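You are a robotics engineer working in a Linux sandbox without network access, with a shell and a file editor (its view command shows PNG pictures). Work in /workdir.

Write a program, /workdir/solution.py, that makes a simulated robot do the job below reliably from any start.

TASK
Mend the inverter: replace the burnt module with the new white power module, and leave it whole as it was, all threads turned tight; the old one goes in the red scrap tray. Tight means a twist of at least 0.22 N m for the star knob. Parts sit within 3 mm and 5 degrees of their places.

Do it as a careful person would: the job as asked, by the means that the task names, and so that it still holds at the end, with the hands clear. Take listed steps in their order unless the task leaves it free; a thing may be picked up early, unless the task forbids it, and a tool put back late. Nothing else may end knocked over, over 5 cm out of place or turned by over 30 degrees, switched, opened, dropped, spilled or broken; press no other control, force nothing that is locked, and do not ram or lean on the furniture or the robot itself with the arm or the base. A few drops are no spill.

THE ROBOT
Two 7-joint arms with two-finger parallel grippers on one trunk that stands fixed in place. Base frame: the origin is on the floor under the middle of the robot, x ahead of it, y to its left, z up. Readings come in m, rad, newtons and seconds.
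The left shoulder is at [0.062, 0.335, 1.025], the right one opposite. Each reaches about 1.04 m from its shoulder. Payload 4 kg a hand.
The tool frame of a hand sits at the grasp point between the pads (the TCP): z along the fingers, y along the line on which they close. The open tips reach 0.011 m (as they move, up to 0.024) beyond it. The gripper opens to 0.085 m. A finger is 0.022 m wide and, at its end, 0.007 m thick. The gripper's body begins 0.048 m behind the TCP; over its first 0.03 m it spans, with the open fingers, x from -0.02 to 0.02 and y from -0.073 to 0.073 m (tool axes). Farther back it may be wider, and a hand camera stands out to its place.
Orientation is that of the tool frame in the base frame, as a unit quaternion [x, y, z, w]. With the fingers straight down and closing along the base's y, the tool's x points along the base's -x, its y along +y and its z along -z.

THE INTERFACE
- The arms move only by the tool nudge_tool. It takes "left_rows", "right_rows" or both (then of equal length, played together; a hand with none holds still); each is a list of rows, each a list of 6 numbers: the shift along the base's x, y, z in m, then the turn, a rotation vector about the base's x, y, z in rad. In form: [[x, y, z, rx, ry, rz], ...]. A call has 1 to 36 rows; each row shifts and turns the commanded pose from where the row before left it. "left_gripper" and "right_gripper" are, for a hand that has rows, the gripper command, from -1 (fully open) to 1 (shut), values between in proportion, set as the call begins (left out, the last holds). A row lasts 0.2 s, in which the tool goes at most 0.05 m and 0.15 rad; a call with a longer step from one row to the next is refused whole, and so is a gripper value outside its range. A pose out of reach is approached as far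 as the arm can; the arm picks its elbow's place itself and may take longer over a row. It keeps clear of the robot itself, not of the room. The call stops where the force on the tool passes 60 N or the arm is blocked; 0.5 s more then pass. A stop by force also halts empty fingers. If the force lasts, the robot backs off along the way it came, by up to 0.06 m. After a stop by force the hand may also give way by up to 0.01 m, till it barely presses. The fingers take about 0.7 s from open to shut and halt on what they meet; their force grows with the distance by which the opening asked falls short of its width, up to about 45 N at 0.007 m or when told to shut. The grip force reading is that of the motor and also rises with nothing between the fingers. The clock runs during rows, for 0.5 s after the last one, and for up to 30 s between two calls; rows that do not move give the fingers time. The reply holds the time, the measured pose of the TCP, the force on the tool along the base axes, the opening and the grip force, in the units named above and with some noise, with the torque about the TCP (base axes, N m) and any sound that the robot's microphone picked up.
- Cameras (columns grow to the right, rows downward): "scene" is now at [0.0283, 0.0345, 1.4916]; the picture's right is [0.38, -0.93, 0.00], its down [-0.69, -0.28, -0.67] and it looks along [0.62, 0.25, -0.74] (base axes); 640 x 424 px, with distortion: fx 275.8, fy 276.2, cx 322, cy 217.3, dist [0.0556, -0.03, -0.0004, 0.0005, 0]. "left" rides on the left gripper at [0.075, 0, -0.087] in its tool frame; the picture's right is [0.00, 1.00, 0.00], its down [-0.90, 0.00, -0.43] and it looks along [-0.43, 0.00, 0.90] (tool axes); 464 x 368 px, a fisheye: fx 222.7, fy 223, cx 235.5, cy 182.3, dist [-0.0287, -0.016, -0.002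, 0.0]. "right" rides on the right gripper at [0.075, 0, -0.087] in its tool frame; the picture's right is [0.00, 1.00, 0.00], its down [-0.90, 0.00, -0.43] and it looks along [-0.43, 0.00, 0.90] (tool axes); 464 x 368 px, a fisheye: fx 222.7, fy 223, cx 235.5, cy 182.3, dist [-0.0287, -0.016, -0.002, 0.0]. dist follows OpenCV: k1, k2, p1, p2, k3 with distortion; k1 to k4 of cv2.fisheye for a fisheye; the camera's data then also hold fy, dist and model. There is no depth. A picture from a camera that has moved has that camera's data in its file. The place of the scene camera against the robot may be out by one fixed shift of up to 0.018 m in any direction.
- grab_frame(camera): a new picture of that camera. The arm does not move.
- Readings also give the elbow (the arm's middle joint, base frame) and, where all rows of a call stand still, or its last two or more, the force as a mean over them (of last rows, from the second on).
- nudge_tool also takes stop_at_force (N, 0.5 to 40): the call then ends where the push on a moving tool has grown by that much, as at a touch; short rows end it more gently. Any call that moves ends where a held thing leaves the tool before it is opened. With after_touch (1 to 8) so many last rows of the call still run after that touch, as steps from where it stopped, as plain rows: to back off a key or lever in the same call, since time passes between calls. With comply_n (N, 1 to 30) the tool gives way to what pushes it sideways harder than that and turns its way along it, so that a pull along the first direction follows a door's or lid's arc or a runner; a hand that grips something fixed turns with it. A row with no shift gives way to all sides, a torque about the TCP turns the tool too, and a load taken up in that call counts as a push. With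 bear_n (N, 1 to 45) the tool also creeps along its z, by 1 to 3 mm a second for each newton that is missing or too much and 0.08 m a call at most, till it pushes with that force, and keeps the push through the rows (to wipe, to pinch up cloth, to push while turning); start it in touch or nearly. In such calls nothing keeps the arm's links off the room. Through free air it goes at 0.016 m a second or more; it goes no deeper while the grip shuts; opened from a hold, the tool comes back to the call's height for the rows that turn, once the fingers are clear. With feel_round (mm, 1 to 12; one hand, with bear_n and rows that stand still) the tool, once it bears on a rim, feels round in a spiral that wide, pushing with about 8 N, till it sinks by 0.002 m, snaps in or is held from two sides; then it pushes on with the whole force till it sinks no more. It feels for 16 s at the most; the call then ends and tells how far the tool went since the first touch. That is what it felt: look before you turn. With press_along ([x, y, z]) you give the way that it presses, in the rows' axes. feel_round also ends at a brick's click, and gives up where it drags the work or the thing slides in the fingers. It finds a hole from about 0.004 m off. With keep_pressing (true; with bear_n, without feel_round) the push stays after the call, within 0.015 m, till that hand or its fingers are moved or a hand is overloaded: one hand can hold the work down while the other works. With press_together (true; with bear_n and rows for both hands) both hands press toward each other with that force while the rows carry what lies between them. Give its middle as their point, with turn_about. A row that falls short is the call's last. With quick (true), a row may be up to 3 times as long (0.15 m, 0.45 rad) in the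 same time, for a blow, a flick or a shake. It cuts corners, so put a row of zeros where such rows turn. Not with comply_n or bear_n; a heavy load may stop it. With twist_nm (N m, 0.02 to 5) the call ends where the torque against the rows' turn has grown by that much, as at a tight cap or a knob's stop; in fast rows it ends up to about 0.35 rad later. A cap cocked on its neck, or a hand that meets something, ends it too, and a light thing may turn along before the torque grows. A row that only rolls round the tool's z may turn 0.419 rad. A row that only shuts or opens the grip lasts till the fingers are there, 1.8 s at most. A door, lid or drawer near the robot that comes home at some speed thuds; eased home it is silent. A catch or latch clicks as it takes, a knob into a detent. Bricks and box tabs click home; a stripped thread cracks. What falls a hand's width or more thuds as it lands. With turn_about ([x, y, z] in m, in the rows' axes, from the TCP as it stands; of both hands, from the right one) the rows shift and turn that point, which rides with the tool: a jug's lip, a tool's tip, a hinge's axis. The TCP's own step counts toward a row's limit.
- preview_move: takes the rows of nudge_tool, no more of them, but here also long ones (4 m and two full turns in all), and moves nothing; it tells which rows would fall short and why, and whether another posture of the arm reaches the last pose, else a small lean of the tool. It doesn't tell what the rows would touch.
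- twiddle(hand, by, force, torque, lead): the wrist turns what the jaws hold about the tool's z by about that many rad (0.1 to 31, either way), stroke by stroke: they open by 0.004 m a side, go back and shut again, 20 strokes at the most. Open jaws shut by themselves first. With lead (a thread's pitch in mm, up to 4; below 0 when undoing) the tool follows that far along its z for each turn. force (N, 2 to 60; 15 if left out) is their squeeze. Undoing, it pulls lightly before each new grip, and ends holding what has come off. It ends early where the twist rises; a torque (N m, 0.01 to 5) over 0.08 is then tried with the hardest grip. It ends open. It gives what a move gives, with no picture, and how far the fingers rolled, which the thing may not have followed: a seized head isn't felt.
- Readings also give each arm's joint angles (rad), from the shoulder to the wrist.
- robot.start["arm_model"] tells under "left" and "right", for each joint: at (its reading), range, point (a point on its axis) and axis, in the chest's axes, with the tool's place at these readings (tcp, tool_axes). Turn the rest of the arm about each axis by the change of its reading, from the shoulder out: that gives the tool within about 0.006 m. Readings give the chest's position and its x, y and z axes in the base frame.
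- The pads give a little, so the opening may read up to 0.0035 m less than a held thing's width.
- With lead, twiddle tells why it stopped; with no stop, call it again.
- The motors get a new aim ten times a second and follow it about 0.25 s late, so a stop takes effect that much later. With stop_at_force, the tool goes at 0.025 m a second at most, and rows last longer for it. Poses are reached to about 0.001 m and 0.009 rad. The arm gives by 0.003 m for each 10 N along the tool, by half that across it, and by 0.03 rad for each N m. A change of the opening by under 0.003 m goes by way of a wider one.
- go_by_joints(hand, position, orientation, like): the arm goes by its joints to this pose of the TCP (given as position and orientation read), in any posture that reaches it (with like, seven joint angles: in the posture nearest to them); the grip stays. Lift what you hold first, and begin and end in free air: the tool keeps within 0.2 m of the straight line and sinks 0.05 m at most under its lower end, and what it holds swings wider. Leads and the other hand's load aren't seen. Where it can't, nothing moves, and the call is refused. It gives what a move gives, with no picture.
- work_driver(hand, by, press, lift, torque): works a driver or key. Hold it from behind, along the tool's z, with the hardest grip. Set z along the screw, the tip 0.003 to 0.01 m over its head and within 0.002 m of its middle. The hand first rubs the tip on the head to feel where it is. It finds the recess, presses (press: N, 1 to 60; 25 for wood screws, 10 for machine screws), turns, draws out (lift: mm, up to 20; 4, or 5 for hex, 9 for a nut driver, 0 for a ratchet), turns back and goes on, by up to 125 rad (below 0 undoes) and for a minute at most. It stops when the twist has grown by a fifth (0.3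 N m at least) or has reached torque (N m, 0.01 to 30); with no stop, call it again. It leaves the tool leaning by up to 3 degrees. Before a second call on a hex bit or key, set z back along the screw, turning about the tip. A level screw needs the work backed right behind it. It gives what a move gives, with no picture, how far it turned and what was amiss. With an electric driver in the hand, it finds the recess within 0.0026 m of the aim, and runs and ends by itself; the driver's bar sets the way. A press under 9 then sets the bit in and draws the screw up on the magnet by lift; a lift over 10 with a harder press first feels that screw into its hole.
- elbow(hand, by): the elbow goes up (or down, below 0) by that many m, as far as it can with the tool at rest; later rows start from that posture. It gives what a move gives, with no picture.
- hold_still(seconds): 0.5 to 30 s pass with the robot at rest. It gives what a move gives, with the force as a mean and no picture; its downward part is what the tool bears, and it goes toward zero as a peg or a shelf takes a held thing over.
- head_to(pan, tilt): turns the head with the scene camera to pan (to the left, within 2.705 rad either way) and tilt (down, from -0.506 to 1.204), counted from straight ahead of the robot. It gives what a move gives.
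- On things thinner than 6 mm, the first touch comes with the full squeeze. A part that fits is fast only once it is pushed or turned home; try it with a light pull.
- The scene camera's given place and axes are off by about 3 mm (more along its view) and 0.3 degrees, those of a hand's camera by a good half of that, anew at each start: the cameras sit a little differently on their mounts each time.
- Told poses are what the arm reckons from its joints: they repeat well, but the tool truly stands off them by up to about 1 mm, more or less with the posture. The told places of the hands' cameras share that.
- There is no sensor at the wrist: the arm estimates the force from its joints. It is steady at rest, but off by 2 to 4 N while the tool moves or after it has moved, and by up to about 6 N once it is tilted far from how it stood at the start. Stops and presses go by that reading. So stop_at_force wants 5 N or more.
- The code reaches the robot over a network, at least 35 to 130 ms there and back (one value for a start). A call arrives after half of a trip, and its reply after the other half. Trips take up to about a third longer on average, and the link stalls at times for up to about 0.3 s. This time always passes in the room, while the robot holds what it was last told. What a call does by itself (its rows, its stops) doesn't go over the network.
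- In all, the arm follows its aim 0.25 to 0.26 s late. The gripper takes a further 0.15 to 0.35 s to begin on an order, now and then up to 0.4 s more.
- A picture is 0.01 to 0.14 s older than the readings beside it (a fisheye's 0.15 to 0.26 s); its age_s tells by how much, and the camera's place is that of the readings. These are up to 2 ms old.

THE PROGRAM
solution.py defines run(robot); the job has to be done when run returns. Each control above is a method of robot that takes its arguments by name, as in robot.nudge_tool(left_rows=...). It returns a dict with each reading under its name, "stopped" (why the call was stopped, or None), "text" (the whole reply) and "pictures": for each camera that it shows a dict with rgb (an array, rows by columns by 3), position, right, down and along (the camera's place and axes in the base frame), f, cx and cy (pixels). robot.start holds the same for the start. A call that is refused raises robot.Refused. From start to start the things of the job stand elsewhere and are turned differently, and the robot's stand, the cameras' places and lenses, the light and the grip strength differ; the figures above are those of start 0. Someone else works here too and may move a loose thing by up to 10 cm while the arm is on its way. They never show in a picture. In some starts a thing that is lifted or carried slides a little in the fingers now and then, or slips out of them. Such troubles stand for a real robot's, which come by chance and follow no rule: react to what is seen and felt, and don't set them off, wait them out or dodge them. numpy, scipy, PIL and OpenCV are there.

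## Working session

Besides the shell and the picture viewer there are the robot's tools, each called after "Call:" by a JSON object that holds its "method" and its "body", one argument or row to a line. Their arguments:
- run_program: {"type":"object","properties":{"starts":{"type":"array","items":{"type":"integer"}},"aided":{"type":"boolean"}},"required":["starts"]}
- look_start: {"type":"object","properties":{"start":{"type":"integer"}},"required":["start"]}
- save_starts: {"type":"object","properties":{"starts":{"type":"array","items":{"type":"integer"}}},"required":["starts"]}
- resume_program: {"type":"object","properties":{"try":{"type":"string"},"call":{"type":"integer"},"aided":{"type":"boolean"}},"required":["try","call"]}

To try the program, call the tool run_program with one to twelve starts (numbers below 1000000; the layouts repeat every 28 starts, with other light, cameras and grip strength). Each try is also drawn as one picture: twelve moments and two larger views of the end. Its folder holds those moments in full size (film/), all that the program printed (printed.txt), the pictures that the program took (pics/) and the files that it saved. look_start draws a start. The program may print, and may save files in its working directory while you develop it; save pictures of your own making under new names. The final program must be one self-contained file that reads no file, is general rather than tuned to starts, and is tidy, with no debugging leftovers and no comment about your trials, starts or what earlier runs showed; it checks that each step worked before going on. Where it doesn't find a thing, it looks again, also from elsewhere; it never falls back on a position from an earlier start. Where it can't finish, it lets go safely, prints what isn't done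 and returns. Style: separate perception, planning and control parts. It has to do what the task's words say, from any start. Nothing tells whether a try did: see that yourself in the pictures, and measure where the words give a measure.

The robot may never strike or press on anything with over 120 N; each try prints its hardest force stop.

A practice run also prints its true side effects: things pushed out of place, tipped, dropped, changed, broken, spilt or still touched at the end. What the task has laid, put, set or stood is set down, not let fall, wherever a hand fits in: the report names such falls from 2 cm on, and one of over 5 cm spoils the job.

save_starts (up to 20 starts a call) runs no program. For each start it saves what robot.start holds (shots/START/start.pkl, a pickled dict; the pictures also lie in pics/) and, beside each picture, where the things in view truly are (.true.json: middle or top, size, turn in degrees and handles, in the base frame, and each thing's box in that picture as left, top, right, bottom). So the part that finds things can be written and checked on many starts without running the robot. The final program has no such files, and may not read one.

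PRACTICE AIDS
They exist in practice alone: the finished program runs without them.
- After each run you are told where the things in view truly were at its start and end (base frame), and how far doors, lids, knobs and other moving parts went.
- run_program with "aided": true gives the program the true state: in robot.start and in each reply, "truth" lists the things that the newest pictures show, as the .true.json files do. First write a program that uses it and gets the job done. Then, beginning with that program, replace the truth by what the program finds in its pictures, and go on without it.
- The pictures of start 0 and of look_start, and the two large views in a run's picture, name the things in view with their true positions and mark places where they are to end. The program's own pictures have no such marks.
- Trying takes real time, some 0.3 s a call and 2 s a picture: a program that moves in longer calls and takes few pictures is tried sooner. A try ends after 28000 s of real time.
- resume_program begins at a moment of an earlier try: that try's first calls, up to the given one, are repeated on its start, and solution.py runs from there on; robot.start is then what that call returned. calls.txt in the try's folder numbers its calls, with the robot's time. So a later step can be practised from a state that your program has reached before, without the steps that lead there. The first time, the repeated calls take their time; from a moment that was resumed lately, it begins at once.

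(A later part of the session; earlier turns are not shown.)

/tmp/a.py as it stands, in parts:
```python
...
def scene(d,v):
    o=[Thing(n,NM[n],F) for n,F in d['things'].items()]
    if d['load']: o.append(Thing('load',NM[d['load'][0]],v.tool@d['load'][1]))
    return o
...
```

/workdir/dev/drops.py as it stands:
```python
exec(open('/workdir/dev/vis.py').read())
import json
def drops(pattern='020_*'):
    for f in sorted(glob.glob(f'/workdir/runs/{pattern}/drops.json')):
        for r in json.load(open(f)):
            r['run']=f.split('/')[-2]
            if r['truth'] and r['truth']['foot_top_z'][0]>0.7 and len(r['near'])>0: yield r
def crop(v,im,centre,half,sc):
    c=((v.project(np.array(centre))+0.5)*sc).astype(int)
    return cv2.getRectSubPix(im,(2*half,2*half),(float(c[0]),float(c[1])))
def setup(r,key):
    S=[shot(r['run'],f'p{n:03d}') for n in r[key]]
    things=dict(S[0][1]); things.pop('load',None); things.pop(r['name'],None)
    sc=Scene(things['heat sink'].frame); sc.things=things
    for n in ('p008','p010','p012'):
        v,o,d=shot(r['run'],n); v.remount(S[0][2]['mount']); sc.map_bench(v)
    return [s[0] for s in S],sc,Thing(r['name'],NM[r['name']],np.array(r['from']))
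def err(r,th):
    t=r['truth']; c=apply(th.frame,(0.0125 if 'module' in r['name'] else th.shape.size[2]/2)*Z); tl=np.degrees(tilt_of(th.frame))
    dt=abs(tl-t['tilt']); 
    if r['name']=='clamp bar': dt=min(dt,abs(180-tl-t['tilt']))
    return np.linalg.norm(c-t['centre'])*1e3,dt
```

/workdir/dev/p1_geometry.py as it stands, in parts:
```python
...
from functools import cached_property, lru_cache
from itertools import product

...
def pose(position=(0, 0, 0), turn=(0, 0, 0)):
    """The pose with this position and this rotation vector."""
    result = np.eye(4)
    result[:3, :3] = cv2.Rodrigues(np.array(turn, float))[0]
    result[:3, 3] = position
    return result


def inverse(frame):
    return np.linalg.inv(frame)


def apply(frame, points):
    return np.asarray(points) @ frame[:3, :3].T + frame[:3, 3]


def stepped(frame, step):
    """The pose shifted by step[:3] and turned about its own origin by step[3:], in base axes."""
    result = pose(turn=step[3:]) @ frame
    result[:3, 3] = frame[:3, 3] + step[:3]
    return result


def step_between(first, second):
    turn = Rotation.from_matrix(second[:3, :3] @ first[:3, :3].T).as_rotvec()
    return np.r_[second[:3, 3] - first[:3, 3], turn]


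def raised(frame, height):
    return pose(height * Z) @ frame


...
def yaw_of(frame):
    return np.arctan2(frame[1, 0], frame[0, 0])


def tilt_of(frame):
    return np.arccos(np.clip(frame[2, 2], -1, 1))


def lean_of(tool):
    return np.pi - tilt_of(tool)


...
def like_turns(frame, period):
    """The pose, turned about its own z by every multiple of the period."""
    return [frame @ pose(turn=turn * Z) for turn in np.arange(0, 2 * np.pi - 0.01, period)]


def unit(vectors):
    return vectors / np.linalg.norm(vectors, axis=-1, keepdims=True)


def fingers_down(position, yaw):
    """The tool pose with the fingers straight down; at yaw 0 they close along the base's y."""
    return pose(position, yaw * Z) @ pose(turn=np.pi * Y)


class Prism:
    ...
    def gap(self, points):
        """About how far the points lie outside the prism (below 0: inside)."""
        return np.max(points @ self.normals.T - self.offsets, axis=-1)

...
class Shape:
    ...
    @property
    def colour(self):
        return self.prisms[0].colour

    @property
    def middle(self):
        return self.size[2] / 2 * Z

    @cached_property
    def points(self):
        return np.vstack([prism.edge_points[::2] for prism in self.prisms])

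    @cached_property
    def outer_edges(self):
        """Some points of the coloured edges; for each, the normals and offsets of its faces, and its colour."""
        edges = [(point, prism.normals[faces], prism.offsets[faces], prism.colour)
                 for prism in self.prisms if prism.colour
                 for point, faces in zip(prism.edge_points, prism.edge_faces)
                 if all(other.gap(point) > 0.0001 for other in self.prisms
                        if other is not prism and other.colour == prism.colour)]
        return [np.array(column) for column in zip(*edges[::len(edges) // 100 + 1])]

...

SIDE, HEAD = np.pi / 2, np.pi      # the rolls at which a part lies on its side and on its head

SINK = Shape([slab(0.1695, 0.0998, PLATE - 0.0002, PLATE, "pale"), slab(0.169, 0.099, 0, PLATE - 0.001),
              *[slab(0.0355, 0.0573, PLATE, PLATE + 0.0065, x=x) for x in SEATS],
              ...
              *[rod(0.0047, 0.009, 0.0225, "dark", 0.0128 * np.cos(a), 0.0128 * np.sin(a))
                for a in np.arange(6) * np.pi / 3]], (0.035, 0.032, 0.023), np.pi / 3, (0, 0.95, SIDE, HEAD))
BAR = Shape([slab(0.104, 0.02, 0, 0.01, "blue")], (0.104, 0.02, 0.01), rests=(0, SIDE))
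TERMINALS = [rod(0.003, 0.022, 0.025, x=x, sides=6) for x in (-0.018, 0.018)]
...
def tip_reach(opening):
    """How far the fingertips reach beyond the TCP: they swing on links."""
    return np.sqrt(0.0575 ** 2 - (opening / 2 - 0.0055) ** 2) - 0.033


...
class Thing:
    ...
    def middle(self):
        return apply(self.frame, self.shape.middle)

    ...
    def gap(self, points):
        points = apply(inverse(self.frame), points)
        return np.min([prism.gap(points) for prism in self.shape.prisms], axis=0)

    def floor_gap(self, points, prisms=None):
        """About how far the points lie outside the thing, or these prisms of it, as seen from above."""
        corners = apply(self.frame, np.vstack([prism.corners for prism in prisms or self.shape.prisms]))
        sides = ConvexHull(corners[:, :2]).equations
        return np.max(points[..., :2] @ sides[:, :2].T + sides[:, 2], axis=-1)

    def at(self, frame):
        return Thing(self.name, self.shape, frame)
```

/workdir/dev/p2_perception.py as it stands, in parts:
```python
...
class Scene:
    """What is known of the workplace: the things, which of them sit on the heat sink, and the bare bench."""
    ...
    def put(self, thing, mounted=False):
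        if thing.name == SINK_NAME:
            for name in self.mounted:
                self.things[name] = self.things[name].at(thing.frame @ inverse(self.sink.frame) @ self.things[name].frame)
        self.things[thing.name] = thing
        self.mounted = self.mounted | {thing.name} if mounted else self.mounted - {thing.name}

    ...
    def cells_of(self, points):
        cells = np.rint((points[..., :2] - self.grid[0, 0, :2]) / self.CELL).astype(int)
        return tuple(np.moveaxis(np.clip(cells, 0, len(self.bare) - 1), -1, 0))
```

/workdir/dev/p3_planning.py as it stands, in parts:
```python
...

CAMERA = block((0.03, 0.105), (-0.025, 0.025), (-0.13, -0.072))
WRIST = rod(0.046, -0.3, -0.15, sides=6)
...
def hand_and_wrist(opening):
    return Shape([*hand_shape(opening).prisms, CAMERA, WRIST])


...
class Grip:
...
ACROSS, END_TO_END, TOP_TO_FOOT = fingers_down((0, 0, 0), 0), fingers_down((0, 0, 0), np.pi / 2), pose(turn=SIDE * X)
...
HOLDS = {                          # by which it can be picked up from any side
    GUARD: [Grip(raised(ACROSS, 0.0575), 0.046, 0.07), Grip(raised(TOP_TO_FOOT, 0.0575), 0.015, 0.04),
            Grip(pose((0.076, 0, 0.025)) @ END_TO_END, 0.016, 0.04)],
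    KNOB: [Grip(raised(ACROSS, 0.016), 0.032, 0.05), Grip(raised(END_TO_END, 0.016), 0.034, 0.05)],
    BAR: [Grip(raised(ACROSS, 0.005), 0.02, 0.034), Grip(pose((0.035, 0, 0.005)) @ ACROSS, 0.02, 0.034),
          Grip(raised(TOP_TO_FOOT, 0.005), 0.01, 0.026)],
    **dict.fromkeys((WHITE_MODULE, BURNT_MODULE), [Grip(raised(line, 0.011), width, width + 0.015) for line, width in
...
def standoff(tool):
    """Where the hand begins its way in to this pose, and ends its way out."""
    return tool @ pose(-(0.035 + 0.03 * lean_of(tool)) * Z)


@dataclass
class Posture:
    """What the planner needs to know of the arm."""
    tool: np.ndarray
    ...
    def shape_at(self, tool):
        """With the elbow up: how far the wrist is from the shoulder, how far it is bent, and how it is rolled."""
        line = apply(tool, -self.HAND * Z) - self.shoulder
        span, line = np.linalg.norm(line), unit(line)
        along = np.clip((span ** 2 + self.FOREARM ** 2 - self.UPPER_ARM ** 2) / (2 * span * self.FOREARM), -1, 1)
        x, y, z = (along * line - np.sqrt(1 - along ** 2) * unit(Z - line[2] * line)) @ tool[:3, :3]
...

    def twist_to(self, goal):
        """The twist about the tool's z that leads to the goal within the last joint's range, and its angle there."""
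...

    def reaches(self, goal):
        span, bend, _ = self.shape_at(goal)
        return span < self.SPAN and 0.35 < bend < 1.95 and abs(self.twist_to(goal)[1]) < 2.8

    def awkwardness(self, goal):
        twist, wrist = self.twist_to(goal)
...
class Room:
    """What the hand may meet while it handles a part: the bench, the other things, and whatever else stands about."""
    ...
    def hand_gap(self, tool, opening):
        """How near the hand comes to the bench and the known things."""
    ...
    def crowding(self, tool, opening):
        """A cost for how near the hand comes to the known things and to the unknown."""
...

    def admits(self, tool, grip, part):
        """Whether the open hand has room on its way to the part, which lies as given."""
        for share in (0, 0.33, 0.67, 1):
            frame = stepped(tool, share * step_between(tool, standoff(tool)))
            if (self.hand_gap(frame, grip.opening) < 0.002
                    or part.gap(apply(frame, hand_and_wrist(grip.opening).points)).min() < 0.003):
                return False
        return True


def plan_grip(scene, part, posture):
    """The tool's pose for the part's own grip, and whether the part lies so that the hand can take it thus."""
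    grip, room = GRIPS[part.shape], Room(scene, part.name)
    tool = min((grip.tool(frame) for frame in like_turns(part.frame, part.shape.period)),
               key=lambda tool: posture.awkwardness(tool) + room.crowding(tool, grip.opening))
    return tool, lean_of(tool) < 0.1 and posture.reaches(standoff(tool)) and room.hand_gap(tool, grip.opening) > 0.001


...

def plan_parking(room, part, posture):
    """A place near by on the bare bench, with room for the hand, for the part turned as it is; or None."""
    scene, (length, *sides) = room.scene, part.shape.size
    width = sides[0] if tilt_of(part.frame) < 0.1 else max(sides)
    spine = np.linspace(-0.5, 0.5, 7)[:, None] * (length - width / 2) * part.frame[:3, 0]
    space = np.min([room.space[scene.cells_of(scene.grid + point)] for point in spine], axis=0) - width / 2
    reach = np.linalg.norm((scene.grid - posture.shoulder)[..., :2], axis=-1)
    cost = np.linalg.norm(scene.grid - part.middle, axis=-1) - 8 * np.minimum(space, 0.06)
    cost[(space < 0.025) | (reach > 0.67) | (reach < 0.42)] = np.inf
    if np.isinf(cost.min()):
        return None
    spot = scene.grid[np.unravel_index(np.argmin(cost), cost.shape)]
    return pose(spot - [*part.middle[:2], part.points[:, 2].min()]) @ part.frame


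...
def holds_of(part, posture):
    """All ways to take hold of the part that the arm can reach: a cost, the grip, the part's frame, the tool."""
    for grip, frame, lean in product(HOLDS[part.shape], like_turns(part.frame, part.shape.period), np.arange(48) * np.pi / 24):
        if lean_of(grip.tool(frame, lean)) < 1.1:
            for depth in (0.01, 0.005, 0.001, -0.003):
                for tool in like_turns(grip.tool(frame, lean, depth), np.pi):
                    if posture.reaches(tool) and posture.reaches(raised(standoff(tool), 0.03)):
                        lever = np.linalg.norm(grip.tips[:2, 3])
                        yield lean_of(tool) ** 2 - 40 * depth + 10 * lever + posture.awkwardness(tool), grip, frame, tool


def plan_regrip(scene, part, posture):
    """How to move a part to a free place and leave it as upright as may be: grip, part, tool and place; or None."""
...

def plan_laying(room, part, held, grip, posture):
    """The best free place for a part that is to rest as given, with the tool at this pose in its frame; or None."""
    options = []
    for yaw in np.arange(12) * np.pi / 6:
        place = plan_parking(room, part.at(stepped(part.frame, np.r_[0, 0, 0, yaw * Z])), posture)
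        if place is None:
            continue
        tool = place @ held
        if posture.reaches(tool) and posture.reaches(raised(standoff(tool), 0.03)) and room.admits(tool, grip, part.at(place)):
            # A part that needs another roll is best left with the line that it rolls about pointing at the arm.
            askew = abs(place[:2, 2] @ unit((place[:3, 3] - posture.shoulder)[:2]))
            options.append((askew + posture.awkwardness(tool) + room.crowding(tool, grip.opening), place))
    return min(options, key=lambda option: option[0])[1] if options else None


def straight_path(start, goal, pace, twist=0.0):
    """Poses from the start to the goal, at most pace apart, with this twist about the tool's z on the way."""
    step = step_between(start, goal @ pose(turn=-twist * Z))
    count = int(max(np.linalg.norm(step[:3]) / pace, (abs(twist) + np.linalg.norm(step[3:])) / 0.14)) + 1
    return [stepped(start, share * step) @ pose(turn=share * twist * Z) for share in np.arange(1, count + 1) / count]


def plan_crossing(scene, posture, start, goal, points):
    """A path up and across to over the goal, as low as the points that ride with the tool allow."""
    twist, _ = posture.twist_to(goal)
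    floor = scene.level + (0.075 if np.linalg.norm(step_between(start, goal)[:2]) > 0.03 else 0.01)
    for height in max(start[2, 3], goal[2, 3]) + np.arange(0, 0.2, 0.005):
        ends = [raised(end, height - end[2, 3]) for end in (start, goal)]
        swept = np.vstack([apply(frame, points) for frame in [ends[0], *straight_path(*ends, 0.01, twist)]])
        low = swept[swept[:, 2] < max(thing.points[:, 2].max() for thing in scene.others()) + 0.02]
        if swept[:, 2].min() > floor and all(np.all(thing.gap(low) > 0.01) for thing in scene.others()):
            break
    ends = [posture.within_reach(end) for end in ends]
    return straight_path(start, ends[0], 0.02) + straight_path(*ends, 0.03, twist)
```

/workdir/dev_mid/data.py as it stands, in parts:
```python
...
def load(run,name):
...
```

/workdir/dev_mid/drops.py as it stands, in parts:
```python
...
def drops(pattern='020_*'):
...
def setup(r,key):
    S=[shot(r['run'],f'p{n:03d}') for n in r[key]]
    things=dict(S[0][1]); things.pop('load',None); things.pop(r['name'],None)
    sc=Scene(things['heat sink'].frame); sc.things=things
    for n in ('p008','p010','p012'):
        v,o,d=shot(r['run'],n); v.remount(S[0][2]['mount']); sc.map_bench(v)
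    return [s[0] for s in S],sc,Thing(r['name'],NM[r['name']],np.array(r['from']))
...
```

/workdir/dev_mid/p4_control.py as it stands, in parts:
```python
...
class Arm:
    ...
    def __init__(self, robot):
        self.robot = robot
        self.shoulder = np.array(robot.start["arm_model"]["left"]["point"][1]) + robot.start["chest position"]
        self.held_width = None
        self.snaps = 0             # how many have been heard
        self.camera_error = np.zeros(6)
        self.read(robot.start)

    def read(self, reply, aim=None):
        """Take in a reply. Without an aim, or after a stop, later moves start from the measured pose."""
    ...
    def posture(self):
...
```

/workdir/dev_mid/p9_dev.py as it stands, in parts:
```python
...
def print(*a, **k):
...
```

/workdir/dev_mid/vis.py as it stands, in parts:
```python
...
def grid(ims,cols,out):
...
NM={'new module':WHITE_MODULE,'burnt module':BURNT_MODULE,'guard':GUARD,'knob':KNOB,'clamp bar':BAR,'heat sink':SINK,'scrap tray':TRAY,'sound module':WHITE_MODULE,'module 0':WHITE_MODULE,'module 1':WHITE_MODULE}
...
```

View /tmp/a.png

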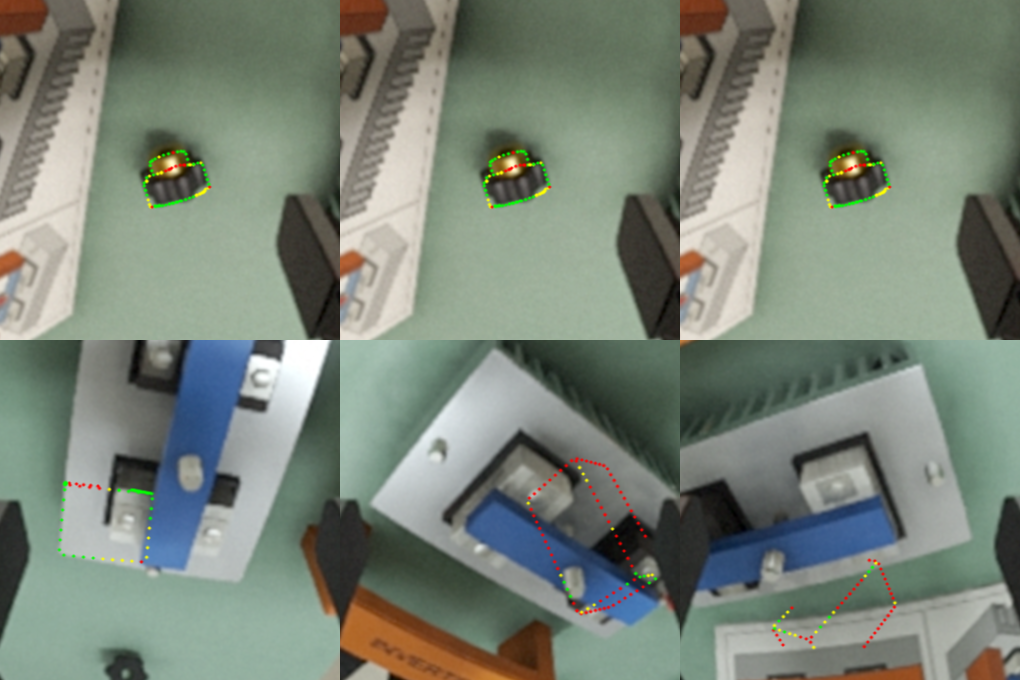

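```bash
cd /workdir && export OMP_NUM_THREADS=1; cat > /tmp/t4.py <<'E'
exec(open('/workdir/dev/drops.py').read())
import time
from multiprocessing import Pool
L=pickle.load(open('/tmp/fallen.pkl','rb'))
s0=pickle.load(open('/workdir/shots/0/start.pkl','rb')); SHO=np.array(s0['arm_model']['left']['point'][1])+s0['chest position']
def one(a):
    r,th,bare,po=a
    sc=Scene(th['heat sink']); sc.things={n:Thing(n,NM[n],F) for n,F in th.items()}; sc.bare=bare
    P=Posture(po[0],po[1],SHO); out=f"{r['run'][-2:]} {r['name'][:5]} {np.round(sc.things[r['name']].middle*1e3)} t{np.degrees(tilt_of(th[r['name']])):.0f}"
    for k in range(4):
        part=sc.things[r['name']]; t0=time.time()
        if plan_grip(sc,part,P)[1]: return out+' READY'
        p=plan_regrip(sc,part,P)
        if p is None: return out+f' NONE {time.time()-t0:.0f}s'
        g,pt,tool,place=p; rel=place@inverse(pt.frame)@tool
        out+=f" |w{g.width*1e3:.0f} l{np.degrees(lean_of(tool)):.0f}>{np.degrees(lean_of(rel)):.0f} z{(apply(tool,tip_reach(g.width)*Z)[2]-sc.level)*1e3:.0f} t{np.degrees(tilt_of(place)):.0f} {np.round(place[:2,3]*1e3)} {time.time()-t0:.0f}s"
        sc.bare|=part.floor_gap(sc.grid)<0.01
        sc.put(part.at(place)); P=Posture(rel,P.twist_to(rel)[1],SHO)
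    return out
if __name__=='__main__':
    with Pool(2) as p:
        for l in p.imap(one,L): print(l)
E
time python3 /tmp/t4.py
```

```text
28 burnt [683. 155. 756.] t90 |w22 l0>0 z7 t90 [679. 488.] 1s |w50 l0>0 z4 t90 [679. 488.] 1s |w50 l0>0 z4 t90 [679. 488.] 1s |w50 l0>0 z4 t90 [679. 488.] 1s
30 burnt [717.  91. 755.] t0 |w28 l0>0 z11 t0 [589. 103.] 1s READY
32 burnt [692. 165. 755.] t0 |w28 l0>0 z10 t0 [605. 129.] 1s READY
33 burnt [687. 295. 762.] t144 |w28 l6>30 z25 t180 [601. 255.] 1s |w50 l45>45 z13 t90 [581. 234.] 0s |w50 l45>45 z13 t0 [581. 245.] 0s READY
35 burnt [757. 255. 754.] t180 |w28 l0>0 z5 t180 [531. 145.] 1s |w50 l45>45 z13 t90 [535. 130.] 0s |w50 l0>0 z4 t90 [535. 130.] 1s |w50 l0>0 z4 t90 [535. 130.] 1s
37 burnt [720. 255. 750.] t0 READY
38 burnt [748. 172. 758.] t90 |w50 l0>0 z21 t90 [580. 141.] 1s |w50 l52>38 z13 t0 [581. 146.] 1s READY
39 burnt [687. 217. 754.] t90 |w50 l0>0 z4 t90 [555. 153.] 1s |w50 l52>38 z13 t0 [550. 149.] 1s READY
28 clamp [585. 208. 744.] t0 READY
30 clamp [590. 410. 745.] t0 READY
32 clamp [584. 343. 745.] t0 NONE 1s
33 clamp [564. 472. 744.] t0 READY
34 clamp [655. 455. 744.] t0 |w20 l15>15 z8 t0 [655. 529.] 1s READY
38 clamp [709. 528. 751.] t90 |w10 l0>0 z6 t90 [688. 561.] 0s |w10 l0>0 z5 t90 [688. 561.] 0s |w10 l0>0 z5 t90 [688. 561.] 0s |w10 l0>0 z5 t90 [688. 561.] 0s
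39 clamp [578. 257. 744.] t0 |w20 l8>8 z4 t0 [555. 164.] 1s READY
31 guard [629. 274. 816.] t0 |w46 l0>0 z95 t0 [541. 305.] 1s READY
32 guard [682. 514. 763.] t90 |w15 l0>0 z13 t90 [613. 627.] 1s |w15 l0>0 z13 t90 [613. 627.] 1s |w15 l0>0 z13 t90 [613. 627.] 1s |w15 l0>0 z13 t90 [613. 627.] 1s
33 guard [588. 530. 770.] t86 |w15 l5>0 z22 t90 [637. 666.] 1s |w15 l0>0 z13 t90 [647. 656.] 0s |w15 l0>0 z13 t90 [647. 656.] 1s |w15 l0>0 z13 t90 [647. 656.] 1s
34 guard [665. 334. 816.] t0 READY
35 guard [566. 347. 763.] t90 |w15 l0>0 z27 t90 [622. 647.] 1s |w15 l0>0 z13 t90 [622. 647.] 1s |w15 l0>0 z13 t90 [622. 647.] 1s |w15 l0>0 z13 t90 [622. 647.] 1s
36 guard [618. 430. 794.] t16 |w46 l9>8 z69 t0 [690. 568.] 1s READY
37 guard [495. 455. 772.] t180 |w16 l45>45 z33 t90 [631. 672.] 0s |w15 l0>0 z13 t90 [631. 677.] 1s |w15 l0>0 z13 t90 [631. 677.] 1s |w15 l0>0 z13 t90 [631. 677.] 1s
38 guard [642. 409. 802.] t43 |w15 l47>15 z74 t90 [641. 678.] 1s |w15 l8>8 z13 t90 [647. 628.] 1s |w15 l0>0 z13 t90 [647. 628.] 1s |w15 l0>0 z13 t90 [647. 628.] 1s
39 guard [584. 450. 763.] t90 |w15 l0>0 z13 t90 [641. 536.] 1s |w15 l0>0 z13 t90 [641. 536.] 1s |w15 l0>0 z13 t90 [641. 536.] 1s |w15 l0>0 z13 t90 [641. 536.] 1s
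28 knob [733. 383. 753.] t54 NONE 4s
30 knob [809. 404. 754.] t54 |w32 l27>38 z16 t0 [719. 458.] 1s READY
31 knob [659. 304. 826.] t0 READY
32 knob [674. 479. 754.] t54 NONE 2s
34 knob [805. 406. 751.] t54 |w34 l32>22 z10 t0 [705. 509.] 1s READY
35 knob [666. 362. 827.] t0 READY
36 knob [611. 426. 752.] t180 |w32 l0>0 z7 t180 [665. 459.] 1s |w32 l0>0 z6 t180 [665. 459.] 1s |w32 l0>0 z6 t180 [665. 459.] 1s |w32 l0>0 z6 t180 [665. 459.] 1s
37 knob [641. 583. 753.] t54 |w34 l24>30 z12 t0 [644. 610.] 1s READY
38 knob [797. 555. 751.] t180 |w34 l38>52 z9 t90 [700. 530.] 1s |w34 l15>21 z6 t54 [700. 532.] 1s |w34 l32>22 z9 t0 [701. 530.] 1s READY
39 knob [716. 471. 752.] t180 |w34 l38>53 z10 t90 [704. 513.] 1s |w34 l15>21 z6 t54 [705. 513.] 1s |w34 l32>22 z9 t0 [705. 513.] 1s READY
28 new m [566. 314. 750.] t0 READY
31 new m [694. 304. 831.] t122 |w22 l50>60 z90 t90 [575. 465.] 0s |w22 l0>0 z3 t90 [576. 466.] 1s |w50 l0>0 z3 t90 [576. 466.] 1s |w50 l0>0 z3 t90 [576. 466.] 1s
32 new m [653. 285. 801.] t0 READY
33 new m [579. 339. 750.] t0 |w28 l0>0 z6 t0 [541. 245.] 1s READY
35 new m [574. 326. 754.] t90 NONE 1s
37 new m [606. 272. 750.] t0 READY
39 new m [559. 317. 750.] t0 READY
real	0m29.837s
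user	0m57.004s
sys	0m0.526s
```

```bash
cd /workdir && export OMP_NUM_THREADS=1; python3 - <<'E'
p='dev/p1_geometry.py'; s=open(p).read()
s=s.replace('(0.104, 0.02, 0.01), rests=(0, SIDE))','(0.104, 0.02, 0.01), rests=(0, SLANT, SIDE))')
s=s.replace('np.pi / 3, (0, 0.95, SIDE, HEAD))','np.pi / 3, (0, SLANT, SIDE, HEAD))')
s=s.replace('''SIDE, HEAD = np.pi / 2, np.pi      # the rolls at which a part lies on its side and on its head
''','''SIDE, HEAD = np.pi / 2, np.pi      # the rolls at which a part lies on its side and on its head
SLANT = 0.95                       # at this roll the knob lies on its hub and rim, and the bar tips over flat
''')
open(p,'w').write(s)
p='dev/p3_planning.py'; s=open(p).read()
s=s.replace('''            Grip(pose((0.076, 0, 0.025)) @ END_TO_END, 0.016, 0.04)],''','''            *[Grip(pose((0.076, y, 0.02)) @ END_TO_END, 0.016, 0.034) for y in (-0.008, 0.008)]],''')
s=s.replace('Grip(raised(TOP_TO_FOOT, 0.005), 0.01, 0.026)','Grip(raised(TOP_TO_FOOT, 0.005), 0.01, 0.02)')
s=s.replace('''    width = sides[0] if tilt_of(part.frame) < 0.1 else max(sides)
''','''    width, wished, farthest = (sides[0], 0.06, 0.67) if tilt_of(part.frame) < 0.1 else (max(sides), 0.1, 0.6)
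''')
s=s.replace('8 * np.minimum(space, 0.06)','8 * np.minimum(space, wished)').replace('(reach > 0.67) | (reach < 0.42)','(reach > farthest) | (reach < 0.42)')
a=s.index('def plan_laying'); b=s.index('def straight_path')
s=s[:a]+'''def plan_laying(room, part, held, grip, posture):
    """The best free place for a part that is to rest as given, with the tool at this pose in its frame; or None."""
    options = []
    for yaw in np.arange(12) * np.pi / 6:
        place = plan_parking(room, part.at(stepped(part.frame, np.r_[0, 0, 0, yaw * Z])), posture)
        if place is not None and posture.serves(place @ held) and room.admits(place @ held, grip, part.at(place)):
            cost = posture.awkwardness(place @ held) + room.crowding(place @ held, grip.opening)
            options.append((cost + cost_of_rolling(room, part.at(place), posture), place))
    return min(options, key=lambda option: option[0])[1] if options else None


def cost_of_rolling(room, part, posture):
    """How hard it will be to come in from the side and roll the part on, toward standing upright."""
    if tilt_of(part.frame) < 0.1:
        return 0
    line = np.cross(part.frame[:3, 2], Z) if tilt_of(part.frame) < 3 else part.frame[:3, 0]
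    above = fingers_down(part.middle + 0.005 * Z, np.arctan2(line[1], line[0]) - np.pi / 2)
    tools = [stepped(above, np.r_[0, 0, 0, -lean * unit(line)]) @ pose(-0.024 * Z) for lean in (0.65, 0.95)]
    return min(5 * (not posture.serves(tool)) + min(room.crowding(tool, 0.066), 3) + abs(posture.shape_at(tool)[1] - 1.2)
               for leaning in tools for tool in like_turns(leaning, np.pi))


def plan_drag(scene, part, posture):
    """For a part that no hold can take: where the shut fingers press on it, and the shift toward more room."""
    room, points = Room(scene, part.name), part.points
    top = points[points[:, 2] > points[:, 2].max() - 0.004].mean(axis=0)

    def gain(shift):
        gaps = [room.gap(points + share * shift) for share in (0.3, 0.6, 1)]
        space = room.space[scene.cells_of(part.middle + shift)]
        reach = np.linalg.norm((part.middle + shift - posture.shoulder)[:2])
        return 3 * min(min(gaps), 0) + min(gaps[-1], 0.04) + 0.5 * min(space, 0.06) - max(reach - 0.62, 0)

    shift = max((apply(pose(turn=yaw * Z), length * X) for length in (0.02, 0.04) for yaw in np.arange(16) * np.pi / 8), key=gain)
    tools = [fingers_down(top, yaw) @ pose(turn=lean * Y) @ pose(-tip_reach(0) * Z)
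             for yaw in np.arange(24) * np.pi / 12 for lean in (0, -0.25, 0.25, -0.5, 0.5)]
    tools = [tool for tool in tools if posture.serves(tool) and room.hand_gap(tool, 0) > 0.001]
    if not tools:
        return None
    return min(tools, key=lambda tool: lean_of(tool) + posture.awkwardness(tool) + room.crowding(tool, 0)), shift


'''+s[b:]
s=s.replace('''                    if posture.reaches(tool) and posture.reaches(raised(standoff(tool), 0.03)):''','''                    if posture.serves(tool):''')
s=s.replace('''    def reaches(self, goal):
        span, bend, _ = self.shape_at(goal)
        return span < self.SPAN and 0.35 < bend < 1.95 and abs(self.twist_to(goal)[1]) < 2.8
''','''    def serves(self, goal):
        """Whether the arm reaches the goal, and the way in to it."""
        shapes = [self.shape_at(tool) for tool in (goal, raised(standoff(goal), 0.02))]
        return (all(span < self.SPAN and 0.35 < bend < 1.95 for span, bend, _ in shapes)
                and abs(self.twist_to(goal)[1]) < 2.8)
''')
s=s.replace('posture.reaches(standoff(tool))','posture.serves(tool)')
open(p,'w').write(s)
s=open('/tmp/t4.py').read()
s=s.replace("range(4)","range(5)").replace("if p is None: return out+f' NONE {time.time()-t0:.0f}s'","""if p is None:
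            p=plan_drag(sc,part,P)
            if p is None: return out+' NONE'
            out+=f' |drag {np.round(p[1][:2]*1e3)} l{np.degrees(lean_of(p[0])):.0f}'; sc.bare|=part.floor_gap(sc.grid)<0.01; sc.put(part.at(pose(p[1])@part.frame)); continue""")
s=s.replace("sc.put(part.at(place));","sc.put(part.at(place if not(part.shape is BAR and tilt_of(place)<1) else pose([*place[:2,3],sc.level],yaw_of(place)*Z)));").replace(" {time.time()-t0:.0f}s","")
s=s.replace("for l in p.imap(one,L): print(l)","for l in p.imap(one,L):\n            if '|' in l or 'NONE' in l: print(l)")
open('/tmp/t4.py','w').write(s)
E
time python3 /tmp/t4.py
```

```text
28 burnt [683. 155. 756.] t90 |w22 l0>0 z7 t90 [524. 114.] |w50 l30>60 z17 t0 [529. 109.] READY
30 burnt [717.  91. 755.] t0 |w28 l0>0 z11 t0 [589. 103.] READY
32 burnt [692. 165. 755.] t0 |w28 l0>0 z10 t0 [605. 129.] READY
33 burnt [687. 295. 762.] t144 |w28 l6>30 z25 t180 [591. 255.] |w50 l45>45 z13 t90 [576. 234.] |w50 l45>45 z13 t0 [581. 245.] READY
35 burnt [757. 255. 754.] t180 |w28 l0>0 z5 t180 [541. 140.] |w50 l45>45 z13 t90 [535. 130.] |w50 l0>0 z4 t90 [535. 130.] |w50 l0>0 z4 t90 [535. 130.] |w50 l0>0 z4 t90 [535. 130.]
38 burnt [748. 172. 758.] t90 |w50 l0>0 z21 t90 [576. 140.] |w50 l45>45 z13 t0 [586. 151.] READY
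39 burnt [687. 217. 754.] t90 |w50 l0>0 z4 t90 [555. 153.] |w50 l52>38 z13 t0 [550. 149.] READY
32 clamp [584. 343. 745.] t0 |drag [-28.  28.] l0 READY
34 clamp [655. 455. 744.] t0 |w20 l15>15 z8 t0 [655. 529.] READY
38 clamp [709. 528. 751.] t90 |w10 l0>36 z14 t54 [573. 149.] READY
39 clamp [578. 257. 744.] t0 |w20 l8>8 z4 t0 [555. 164.] READY
31 guard [629. 274. 816.] t0 |w46 l0>0 z95 t0 [541. 305.] READY
32 guard [682. 514. 763.] t90 |w15 l0>0 z13 t90 [610. 607.] |w16 l30>60 z22 t0 [630. 604.] READY
33 guard [588. 530. 770.] t86 |w16 l26>60 z24 t0 [631. 670.] READY
35 guard [566. 347. 763.] t90 |w16 l37>53 z34 t0 [621. 700.] READY
36 guard [618. 430. 794.] t16 |w46 l9>8 z69 t0 [690. 568.] READY
37 guard [495. 455. 772.] t180 |w16 l45>45 z38 t90 [541. 656.] |w16 l30>60 z22 t0 [614. 685.] READY
38 guard [642. 409. 802.] t43 |w16 l25>60 z70 t0 [631. 636.] READY
39 guard [584. 450. 763.] t90 |w16 l37>53 z34 t0 [630. 579.] READY
28 knob [733. 383. 753.] t54 |drag [ 15. -37.] l0 |w32 l31>30 z16 t0 [694. 510.] READY
30 knob [809. 404. 754.] t54 |w32 l27>38 z16 t0 [719. 458.] READY
32 knob [674. 479. 754.] t54 |drag [ -8. -18.] l0 |drag [-40.   0.] l0 |w34 l36>36 z16 t54 [550. 483.] |w34 l32>22 z9 t0 [555. 485.] READY
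34 knob [805. 406. 751.] t54 |w34 l32>22 z10 t0 [705. 509.] READY
36 knob [611. 426. 752.] t180 |w32 l0>0 z7 t180 [655. 429.] |w34 l0>0 z6 t180 [655. 429.] |w34 l0>0 z6 t180 [655. 429.] |w34 l0>0 z6 t180 [655. 429.] |w34 l0>0 z6 t180 [655. 429.]
37 knob [641. 583. 753.] t54 |w34 l24>30 z12 t0 [644. 610.] READY
38 knob [797. 555. 751.] t180 |w32 l15>15 z6 t180 [646. 475.] |w34 l0>0 z6 t180 [646. 475.] |w34 l0>0 z6 t180 [646. 475.] |w34 l0>0 z6 t180 [646. 475.] |w34 l0>0 z6 t180 [646. 475.]
39 knob [716. 471. 752.] t180 |w32 l0>0 z7 t180 [645. 473.] |w34 l0>0 z6 t180 [645. 473.] |w34 l0>0 z6 t180 [645. 473.] |w34 l0>0 z6 t180 [645. 473.] |w34 l0>0 z6 t180 [645. 473.]
31 new m [694. 304. 831.] t122 |w22 l50>60 z90 t90 [576. 449.] |w50 l45>45 z16 t0 [576. 450.] READY
33 new m [579. 339. 750.] t0 |w28 l0>0 z6 t0 [541. 245.] READY
35 new m [574. 326. 754.] t90 |drag [ 0. 40.] l29 |drag [ -0. -20.] l29 |drag [ 0. 20.] l29 |drag [ -0. -20.] l29 |drag [ 0. 20.] l29
real	0m40.127s
user	1m12.768s
sys	0m0.547s
```

```bash
cd /workdir && export OMP_NUM_THREADS=1; python3 - <<'E'
p='dev/p3_planning.py'; s=open(p).read()
a=s.index('def plan_parking'); b=s.index('def plan_drag')
s=s[:a]+'''def parking_places(room, part, posture):
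    """Places on the bare bench for the part, turned as it is: first those near by and with room for the hand."""
    scene, (length, *sides) = room.scene, part.shape.size
    width = sides[0] if tilt_of(part.frame) < 0.1 else max(sides)
    spine = np.linspace(-0.5, 0.5, 7)[:, None] * (length - width / 2) * part.frame[:3, 0]
    space = np.min([room.space[scene.cells_of(scene.grid + point)] for point in spine], axis=0) - width / 2
    reach = np.linalg.norm((scene.grid - posture.shoulder)[..., :2], axis=-1)
    cost = np.linalg.norm(scene.grid - part.middle, axis=-1) - 8 * np.minimum(space, 0.06)
    cost[(space < 0.025) | (reach > 0.67) | (reach < 0.42)] = np.inf
    places = []
    while np.isfinite(cost.min()) and len(places) < 8:
        spot = scene.grid[np.unravel_index(np.argmin(cost), cost.shape)]
        places.append((cost.min(), pose(spot - [*part.middle[:2], part.points[:, 2].min()]) @ part.frame))
        cost[np.linalg.norm(scene.grid - spot, axis=-1) < 0.06] = np.inf
    return places


@dataclass
class Handling:
    """A way to take a part as it lies, and to lay it down again in one of its rests."""
    grip: Grip
    held: np.ndarray               # the tool's pose in the part's frame
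    rest: np.ndarray               # the part's pose afterwards, but for its place and its turn about the vertical
    cost: float


def handlings_of(part, level):
    """All handlings in which the hand leans moderately and keeps off the bench; first those that end most upright."""
    shape, handlings = part.shape, []
    rests = [frame for roll in shape.rests for frame in like_turns(pose(turn=roll * X), shape.period)]
    rests = [pose([*part.middle[:2], level - part.at(frame).points[:, 2].min()]) @ frame for frame in rests]
    for grip, frame, lean in product(HOLDS[shape], like_turns(pose(), shape.period), np.arange(48) * np.pi / 24):
        corners = np.vstack([prism.corners for prism in hand_and_wrist(grip.width).prisms])
        for rest, depth, turn in product(rests, (0.01, 0.005, 0.001, -0.003), (0, np.pi)):
            held = grip.tool(frame, lean, depth) @ pose(turn=turn * Z)
            tools = part.frame @ held, rest @ held
            if lean_of(tools[0]) > 1.1:
                break
            if lean_of(tools[1]) < 1.1 and all(apply(tool, corners)[:, 2].min() > level + 0.0025 for tool in tools):
                cost = sum(lean_of(tool) ** 2 for tool in tools) - 40 * depth + 10 * np.linalg.norm(grip.tips[:2, 3])
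                handlings.append(Handling(grip, held, rest, 5 * tilt_of(rest) + cost))
    return sorted(handlings, key=lambda handling: handling.cost)


def plan_regrip(scene, part, posture):
    """How to move a part to a free place where it stands upright, or can be rolled on: a handling and the place."""
    room = Room(scene, part.name)

    def works(handling, frame):
        tool = frame @ handling.held
        return posture.serves(tool) and room.admits(tool, handling.grip, part.at(frame))

    def strain(handling, frame):
        tool = frame @ handling.held
        return posture.awkwardness(tool) + room.crowding(tool, handling.grip.opening)

    handlings = (handling for handling in handlings_of(part, scene.level) if works(handling, part.frame))
    for tilt, alike in groupby(handlings, key=lambda handling: round(tilt_of(handling.rest), 2)):
        for handling in sorted(islice(alike, 8), key=lambda handling: handling.cost + strain(handling, part.frame))[:3]:
            onward = [step for step in handlings_of(part.at(handling.rest), scene.level) if tilt_of(step.rest) < tilt - 0.3]
            turned = [part.at(stepped(handling.rest, np.r_[0, 0, 0, yaw * Z])) for yaw in np.arange(12) * np.pi / 6]
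            places = [(cost + strain(handling, place), place) for laid in turned
                      for cost, place in parking_places(room, laid, posture) if works(handling, place)]
            for _, place in sorted(places, key=lambda option: option[0]):
                if tilt == 0 or any(works(step, place) for step in onward[:12]):
                    return handling, place
    return None


'''+s[b:]
s=s.replace('for length in (0.02, 0.04) for yaw','for length in (0.02, 0.04, 0.08) for yaw').replace('for share in (0.3, 0.6, 1)]','for share in (0.25, 0.5, 0.75, 1)]')
open(p,'w').write(s)
s=open('/tmp/t4.py').read()
s=s.replace("g,pt,tool,place=p; rel=place@inverse(pt.frame)@tool","h,place=p; g=h.grip; tool=part.frame@h.held; rel=place@h.held").replace('''{np.round(place[:2,3]*1e3)}"''','''{np.round(place[:2,3]*1e3)} {time.time()-t0:.0f}s"''')
open('/tmp/t4.py','w').write(s)
E
sed -i 's/^from itertools import product/from itertools import groupby, islice, product/' dev/p1_geometry.py; time python3 /tmp/t4.py
```

```text
28 burnt [683. 155. 756.] t90 |w22 l0>0 z7 t90 [579. 125.] 2s |w50 l45>45 z16 t0 [534. 109.] 1s READY
30 burnt [717.  91. 755.] t0 |w28 l0>0 z11 t0 [589. 103.] 2s READY
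32 burnt [692. 165. 755.] t0 |w28 l0>0 z10 t0 [605. 129.] 2s READY
33 burnt [687. 295. 762.] t144 |w28 l6>30 z25 t180 [591. 255.] 2s |w50 l38>52 z13 t90 [581. 234.] 1s |w50 l45>45 z13 t0 [581. 245.] 1s READY
35 burnt [757. 255. 754.] t180 |w28 l0>0 z5 t180 [531. 160.] 3s |w50 l30>60 z13 t90 [571. 635.] 1s |w50 l45>45 z13 t0 [566. 645.] 1s READY
38 burnt [748. 172. 758.] t90 |w50 l0>0 z21 t90 [581. 145.] 2s |w50 l45>45 z13 t0 [586. 151.] 1s READY
39 burnt [687. 217. 754.] t90 |w50 l0>0 z4 t90 [555. 153.] 2s |w50 l52>37 z13 t0 [550. 149.] 1s READY
32 clamp [584. 343. 745.] t0 |drag [-28.  28.] l0 READY
34 clamp [655. 455. 744.] t0 |w20 l15>15 z8 t0 [655. 529.] 2s READY
38 clamp [709. 528. 751.] t90 |w10 l0>0 z6 t90 [706. 536.] 4s |w10 l0>0 z5 t90 [701. 536.] 4s |w10 l0>0 z5 t90 [696. 536.] 4s |w10 l0>0 z5 t90 [691. 536.] 4s |w10 l0>0 z5 t90 [686. 536.] 4s
39 clamp [578. 257. 744.] t0 |w20 l8>8 z4 t0 [545. 179.] 2s READY
31 guard [629. 274. 816.] t0 |w46 l0>0 z95 t0 [541. 305.] 2s READY
32 guard [682. 514. 763.] t90 |w16 l45>45 z24 t180 [640. 644.] 10s |w46 l0>0 z6 t180 [585. 619.] 6s |w46 l0>0 z6 t180 [585. 619.] 5s |w46 l0>0 z6 t180 [585. 619.] 5s |w46 l0>0 z6 t180 [585. 619.] 5s
33 guard [588. 530. 770.] t86 |w16 l26>60 z24 t0 [631. 670.] 1s READY
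35 guard [566. 347. 763.] t90 |w16 l37>53 z34 t0 [621. 700.] 2s READY
36 guard [618. 430. 794.] t16 |w46 l9>8 z69 t0 [680. 518.] 2s READY
37 guard [495. 455. 772.] t180 |w46 l0>0 z3 t180 [624. 695.] 5s |w46 l0>0 z6 t180 [624. 695.] 5s |w46 l0>0 z6 t180 [624. 695.] 5s |w46 l0>0 z6 t180 [624. 695.] 5s |w46 l0>0 z6 t180 [624. 695.] 5s
38 guard [642. 409. 802.] t43 |w16 l25>60 z70 t0 [631. 636.] 2s READY
39 guard [584. 450. 763.] t90 |w16 l37>53 z34 t0 [630. 579.] 3s READY
28 knob [733. 383. 753.] t54 |drag [ 0. 80.] l0 |w34 l32>22 z8 t0 [689. 505.] 5s READY
30 knob [809. 404. 754.] t54 |w32 l27>37 z16 t0 [719. 458.] 5s READY
32 knob [674. 479. 754.] t54 |drag [-80.   0.] l0 |w34 l9>45 z12 t0 [555. 480.] 5s READY
34 knob [805. 406. 751.] t54 |w34 l24>30 z10 t0 [710. 504.] 5s READY
36 knob [611. 426. 752.] t180 |w32 l0>0 z7 t180 [670. 459.] 6s |w34 l38>52 z9 t90 [604. 674.] 4s |w34 l45>45 z12 t0 [650. 644.] 4s READY
37 knob [641. 583. 753.] t54 |w34 l24>30 z12 t0 [639. 610.] 5s READY
38 knob [797. 555. 751.] t180 |w34 l38>52 z9 t90 [546. 362.] 4s |w34 l45>45 z12 t0 [546. 350.] 4s READY
39 knob [716. 471. 752.] t180 |w34 l38>52 z10 t90 [550. 192.] 4s |w34 l45>45 z12 t0 [550. 203.] 4s READY
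31 new m [694. 304. 831.] t122 |w22 l50>60 z90 t90 [575. 570.] 2s |w50 l45>45 z16 t0 [566. 565.] 1s READY
33 new m [579. 339. 750.] t0 |w28 l0>0 z6 t0 [586. 250.] 2s READY
35 new m [574. 326. 754.] t90 |drag [-74.  31.] l29 |w50 l45>45 z16 t0 [566. 645.] 2s READY
real	1m37.666s
user	3m10.625s
sys	0m0.732s
```

```bash
cd /workdir && export OMP_NUM_THREADS=1; python3 - <<'E'
p='dev/p3_planning.py'; s=open(p).read()
a=s.index('    def admits('); b=s.index('def plan_grip')
s=s[:a].rstrip()+'\n\n\n'+s[b:]
s=s.replace('''    return tool @ pose(-(0.035 + 0.03 * lean_of(tool)) * Z)
''','''    return tool @ pose(-(0.035 + 0.03 * lean_of(tool)) * Z)


def way_in(tool):
    return [stepped(tool, share * step_between(tool, standoff(tool))) for share in np.linspace(0, 1, 4)]
''')
a=s.index('def handlings_of'); b=s.index('def plan_drag')
s=s[:a]+'''def handlings_of(part, level):
    """All handlings that the part's shape and the bench allow; first those that leave it most upright."""
    shape, handlings = part.shape, []
    rests = [frame for roll in shape.rests for frame in like_turns(pose(turn=roll * X), shape.period)]
    rests = [pose([*part.middle[:2], level - part.at(frame).points[:, 2].min()]) @ frame for frame in rests]
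    for grip, frame, lean in product(HOLDS[shape], like_turns(pose(), shape.period), np.arange(48) * np.pi / 24):
        if lean_of(grip.tool(part.frame @ frame, lean)) > MOST_LEAN:
            continue
        for depth, turn in product((0.01, 0.005, 0.001, -0.003), (0, np.pi)):
            held = grip.tool(frame, lean, depth) @ pose(turn=turn * Z)
            shut = apply(held, hand_and_wrist(grip.width).corners)

            def possible(lying):
                return lean_of(lying @ held) < MOST_LEAN and apply(lying, shut)[:, 2].min() > level + 0.0025

            if possible(part.frame) and all(part.gap(apply(tool, hand_and_wrist(grip.opening).points)).min() > 0.003
                                            for tool in way_in(part.frame @ held)):
                cost = lean_of(part.frame @ held) ** 2 - 40 * depth + 10 * np.linalg.norm(grip.tips[:2, 3])
                handlings += [Handling(grip, held, rest, cost + lean_of(rest @ held) ** 2 + 5 * tilt_of(rest))
                              for rest in rests if possible(rest)]
    return sorted(handlings, key=lambda handling: handling.cost)


def plan_regrip(scene, part, posture):
    """How to move a part to a free place where it stands upright, or can be rolled on: a handling and the place."""
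    room = Room(scene, part.name)

    def works(handling, frame):
        tool = frame @ handling.held
        return posture.serves(tool) and all(room.hand_gap(at, handling.grip.opening) > 0.002 for at in way_in(tool))

    def strain(handling, frame):
        tool = frame @ handling.held
        return posture.awkwardness(tool) + room.crowding(tool, handling.grip.opening)

    handlings = (handling for handling in handlings_of(part, scene.level) if works(handling, part.frame))
    for tilt, alike in groupby(handlings, key=lambda handling: round(tilt_of(handling.rest), 2)):
        for handling in sorted(islice(alike, 8), key=lambda handling: handling.cost + strain(handling, part.frame))[:4]:
            onward = [step for step in handlings_of(part.at(handling.rest), scene.level) if tilt_of(step.rest) < tilt - 0.3]
            turned = [part.at(stepped(handling.rest, np.r_[0, 0, 0, yaw * Z])) for yaw in np.arange(12) * np.pi / 6]
            places = [(cost + strain(handling, place), place) for laid in turned
                      for cost, place in parking_places(room, laid, posture) if works(handling, place)]
            for _, place in sorted(places, key=lambda option: option[0]):
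                if not onward or any(works(step, place) for step in onward[:16]):
                    return handling, place
    return None


'''+s[b:]
s=s.replace('''CAMERA = block''','''MOST_LEAN = 1.1                    # of the fingers, away from straight down
CAMERA = block''')
open(p,'w').write(s)
p='dev/p1_geometry.py'; s=open(p).read()
s=s.replace('''    @cached_property
    def points(self):''','''    @cached_property
    def corners(self):
        return np.vstack([prism.corners for prism in self.prisms])

    @cached_property
    def points(self):''')
open(p,'w').write(s)
E
time python3 /tmp/t4.py | grep -v "^[^|]*|[^|]*READY"
```

```text
28 burnt [683. 155. 756.] t90 |w22 l0>0 z7 t90 [579. 125.] 3s |w50 l45>45 z16 t0 [534. 109.] 2s READY
33 burnt [687. 295. 762.] t144 |w28 l6>30 z25 t180 [591. 255.] 2s |w50 l38>52 z13 t90 [581. 234.] 2s |w50 l45>45 z13 t0 [581. 245.] 2s READY
35 burnt [757. 255. 754.] t180 |w28 l0>0 z5 t180 [531. 160.] 3s |w50 l30>60 z13 t90 [571. 635.] 2s |w50 l45>45 z13 t0 [566. 645.] 2s READY
38 burnt [748. 172. 758.] t90 |w50 l0>0 z21 t90 [581. 145.] 4s |w50 l45>45 z13 t0 [586. 151.] 2s READY
39 burnt [687. 217. 754.] t90 |w50 l0>0 z4 t90 [555. 153.] 3s |w50 l52>37 z13 t0 [550. 149.] 2s READY
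32 guard [682. 514. 763.] t90 |w15 l0>0 z13 t90 [640. 612.] 3s |w16 l30>60 z22 t0 [640. 644.] 2s READY
37 guard [495. 455. 772.] t180 |w16 l45>45 z38 t90 [566. 736.] 2s |w16 l30>60 z22 t0 [619. 705.] 2s READY
28 knob [733. 383. 753.] t54 |drag [ 0. 80.] l0 |w34 l32>22 z8 t0 [689. 505.] 7s READY
32 knob [674. 479. 754.] t54 |drag [-80.   0.] l0 |w34 l9>45 z12 t0 [555. 480.] 7s READY
36 knob [611. 426. 752.] t180 |w32 l0>0 z7 t180 [670. 459.] 5s |w34 l38>52 z9 t90 [604. 674.] 3s |w34 l45>45 z12 t0 [650. 644.] 6s READY
38 knob [797. 555. 751.] t180 |w34 l38>52 z9 t90 [546. 362.] 3s |w34 l45>45 z12 t0 [546. 350.] 6s READY
39 knob [716. 471. 752.] t180 |w34 l38>52 z10 t90 [550. 192.] 3s |w34 l45>45 z12 t0 [550. 203.] 6s READY
31 new m [694. 304. 831.] t122 |w22 l50>60 z90 t90 [575. 570.] 3s |w50 l45>45 z16 t0 [566. 565.] 2s READY
35 new m [574. 326. 754.] t90 |drag [-74.  31.] l29 |w50 l45>45 z16 t0 [566. 645.] 2s READY
real	1m19.359s
user	2m32.246s
sys	0m0.521s
```

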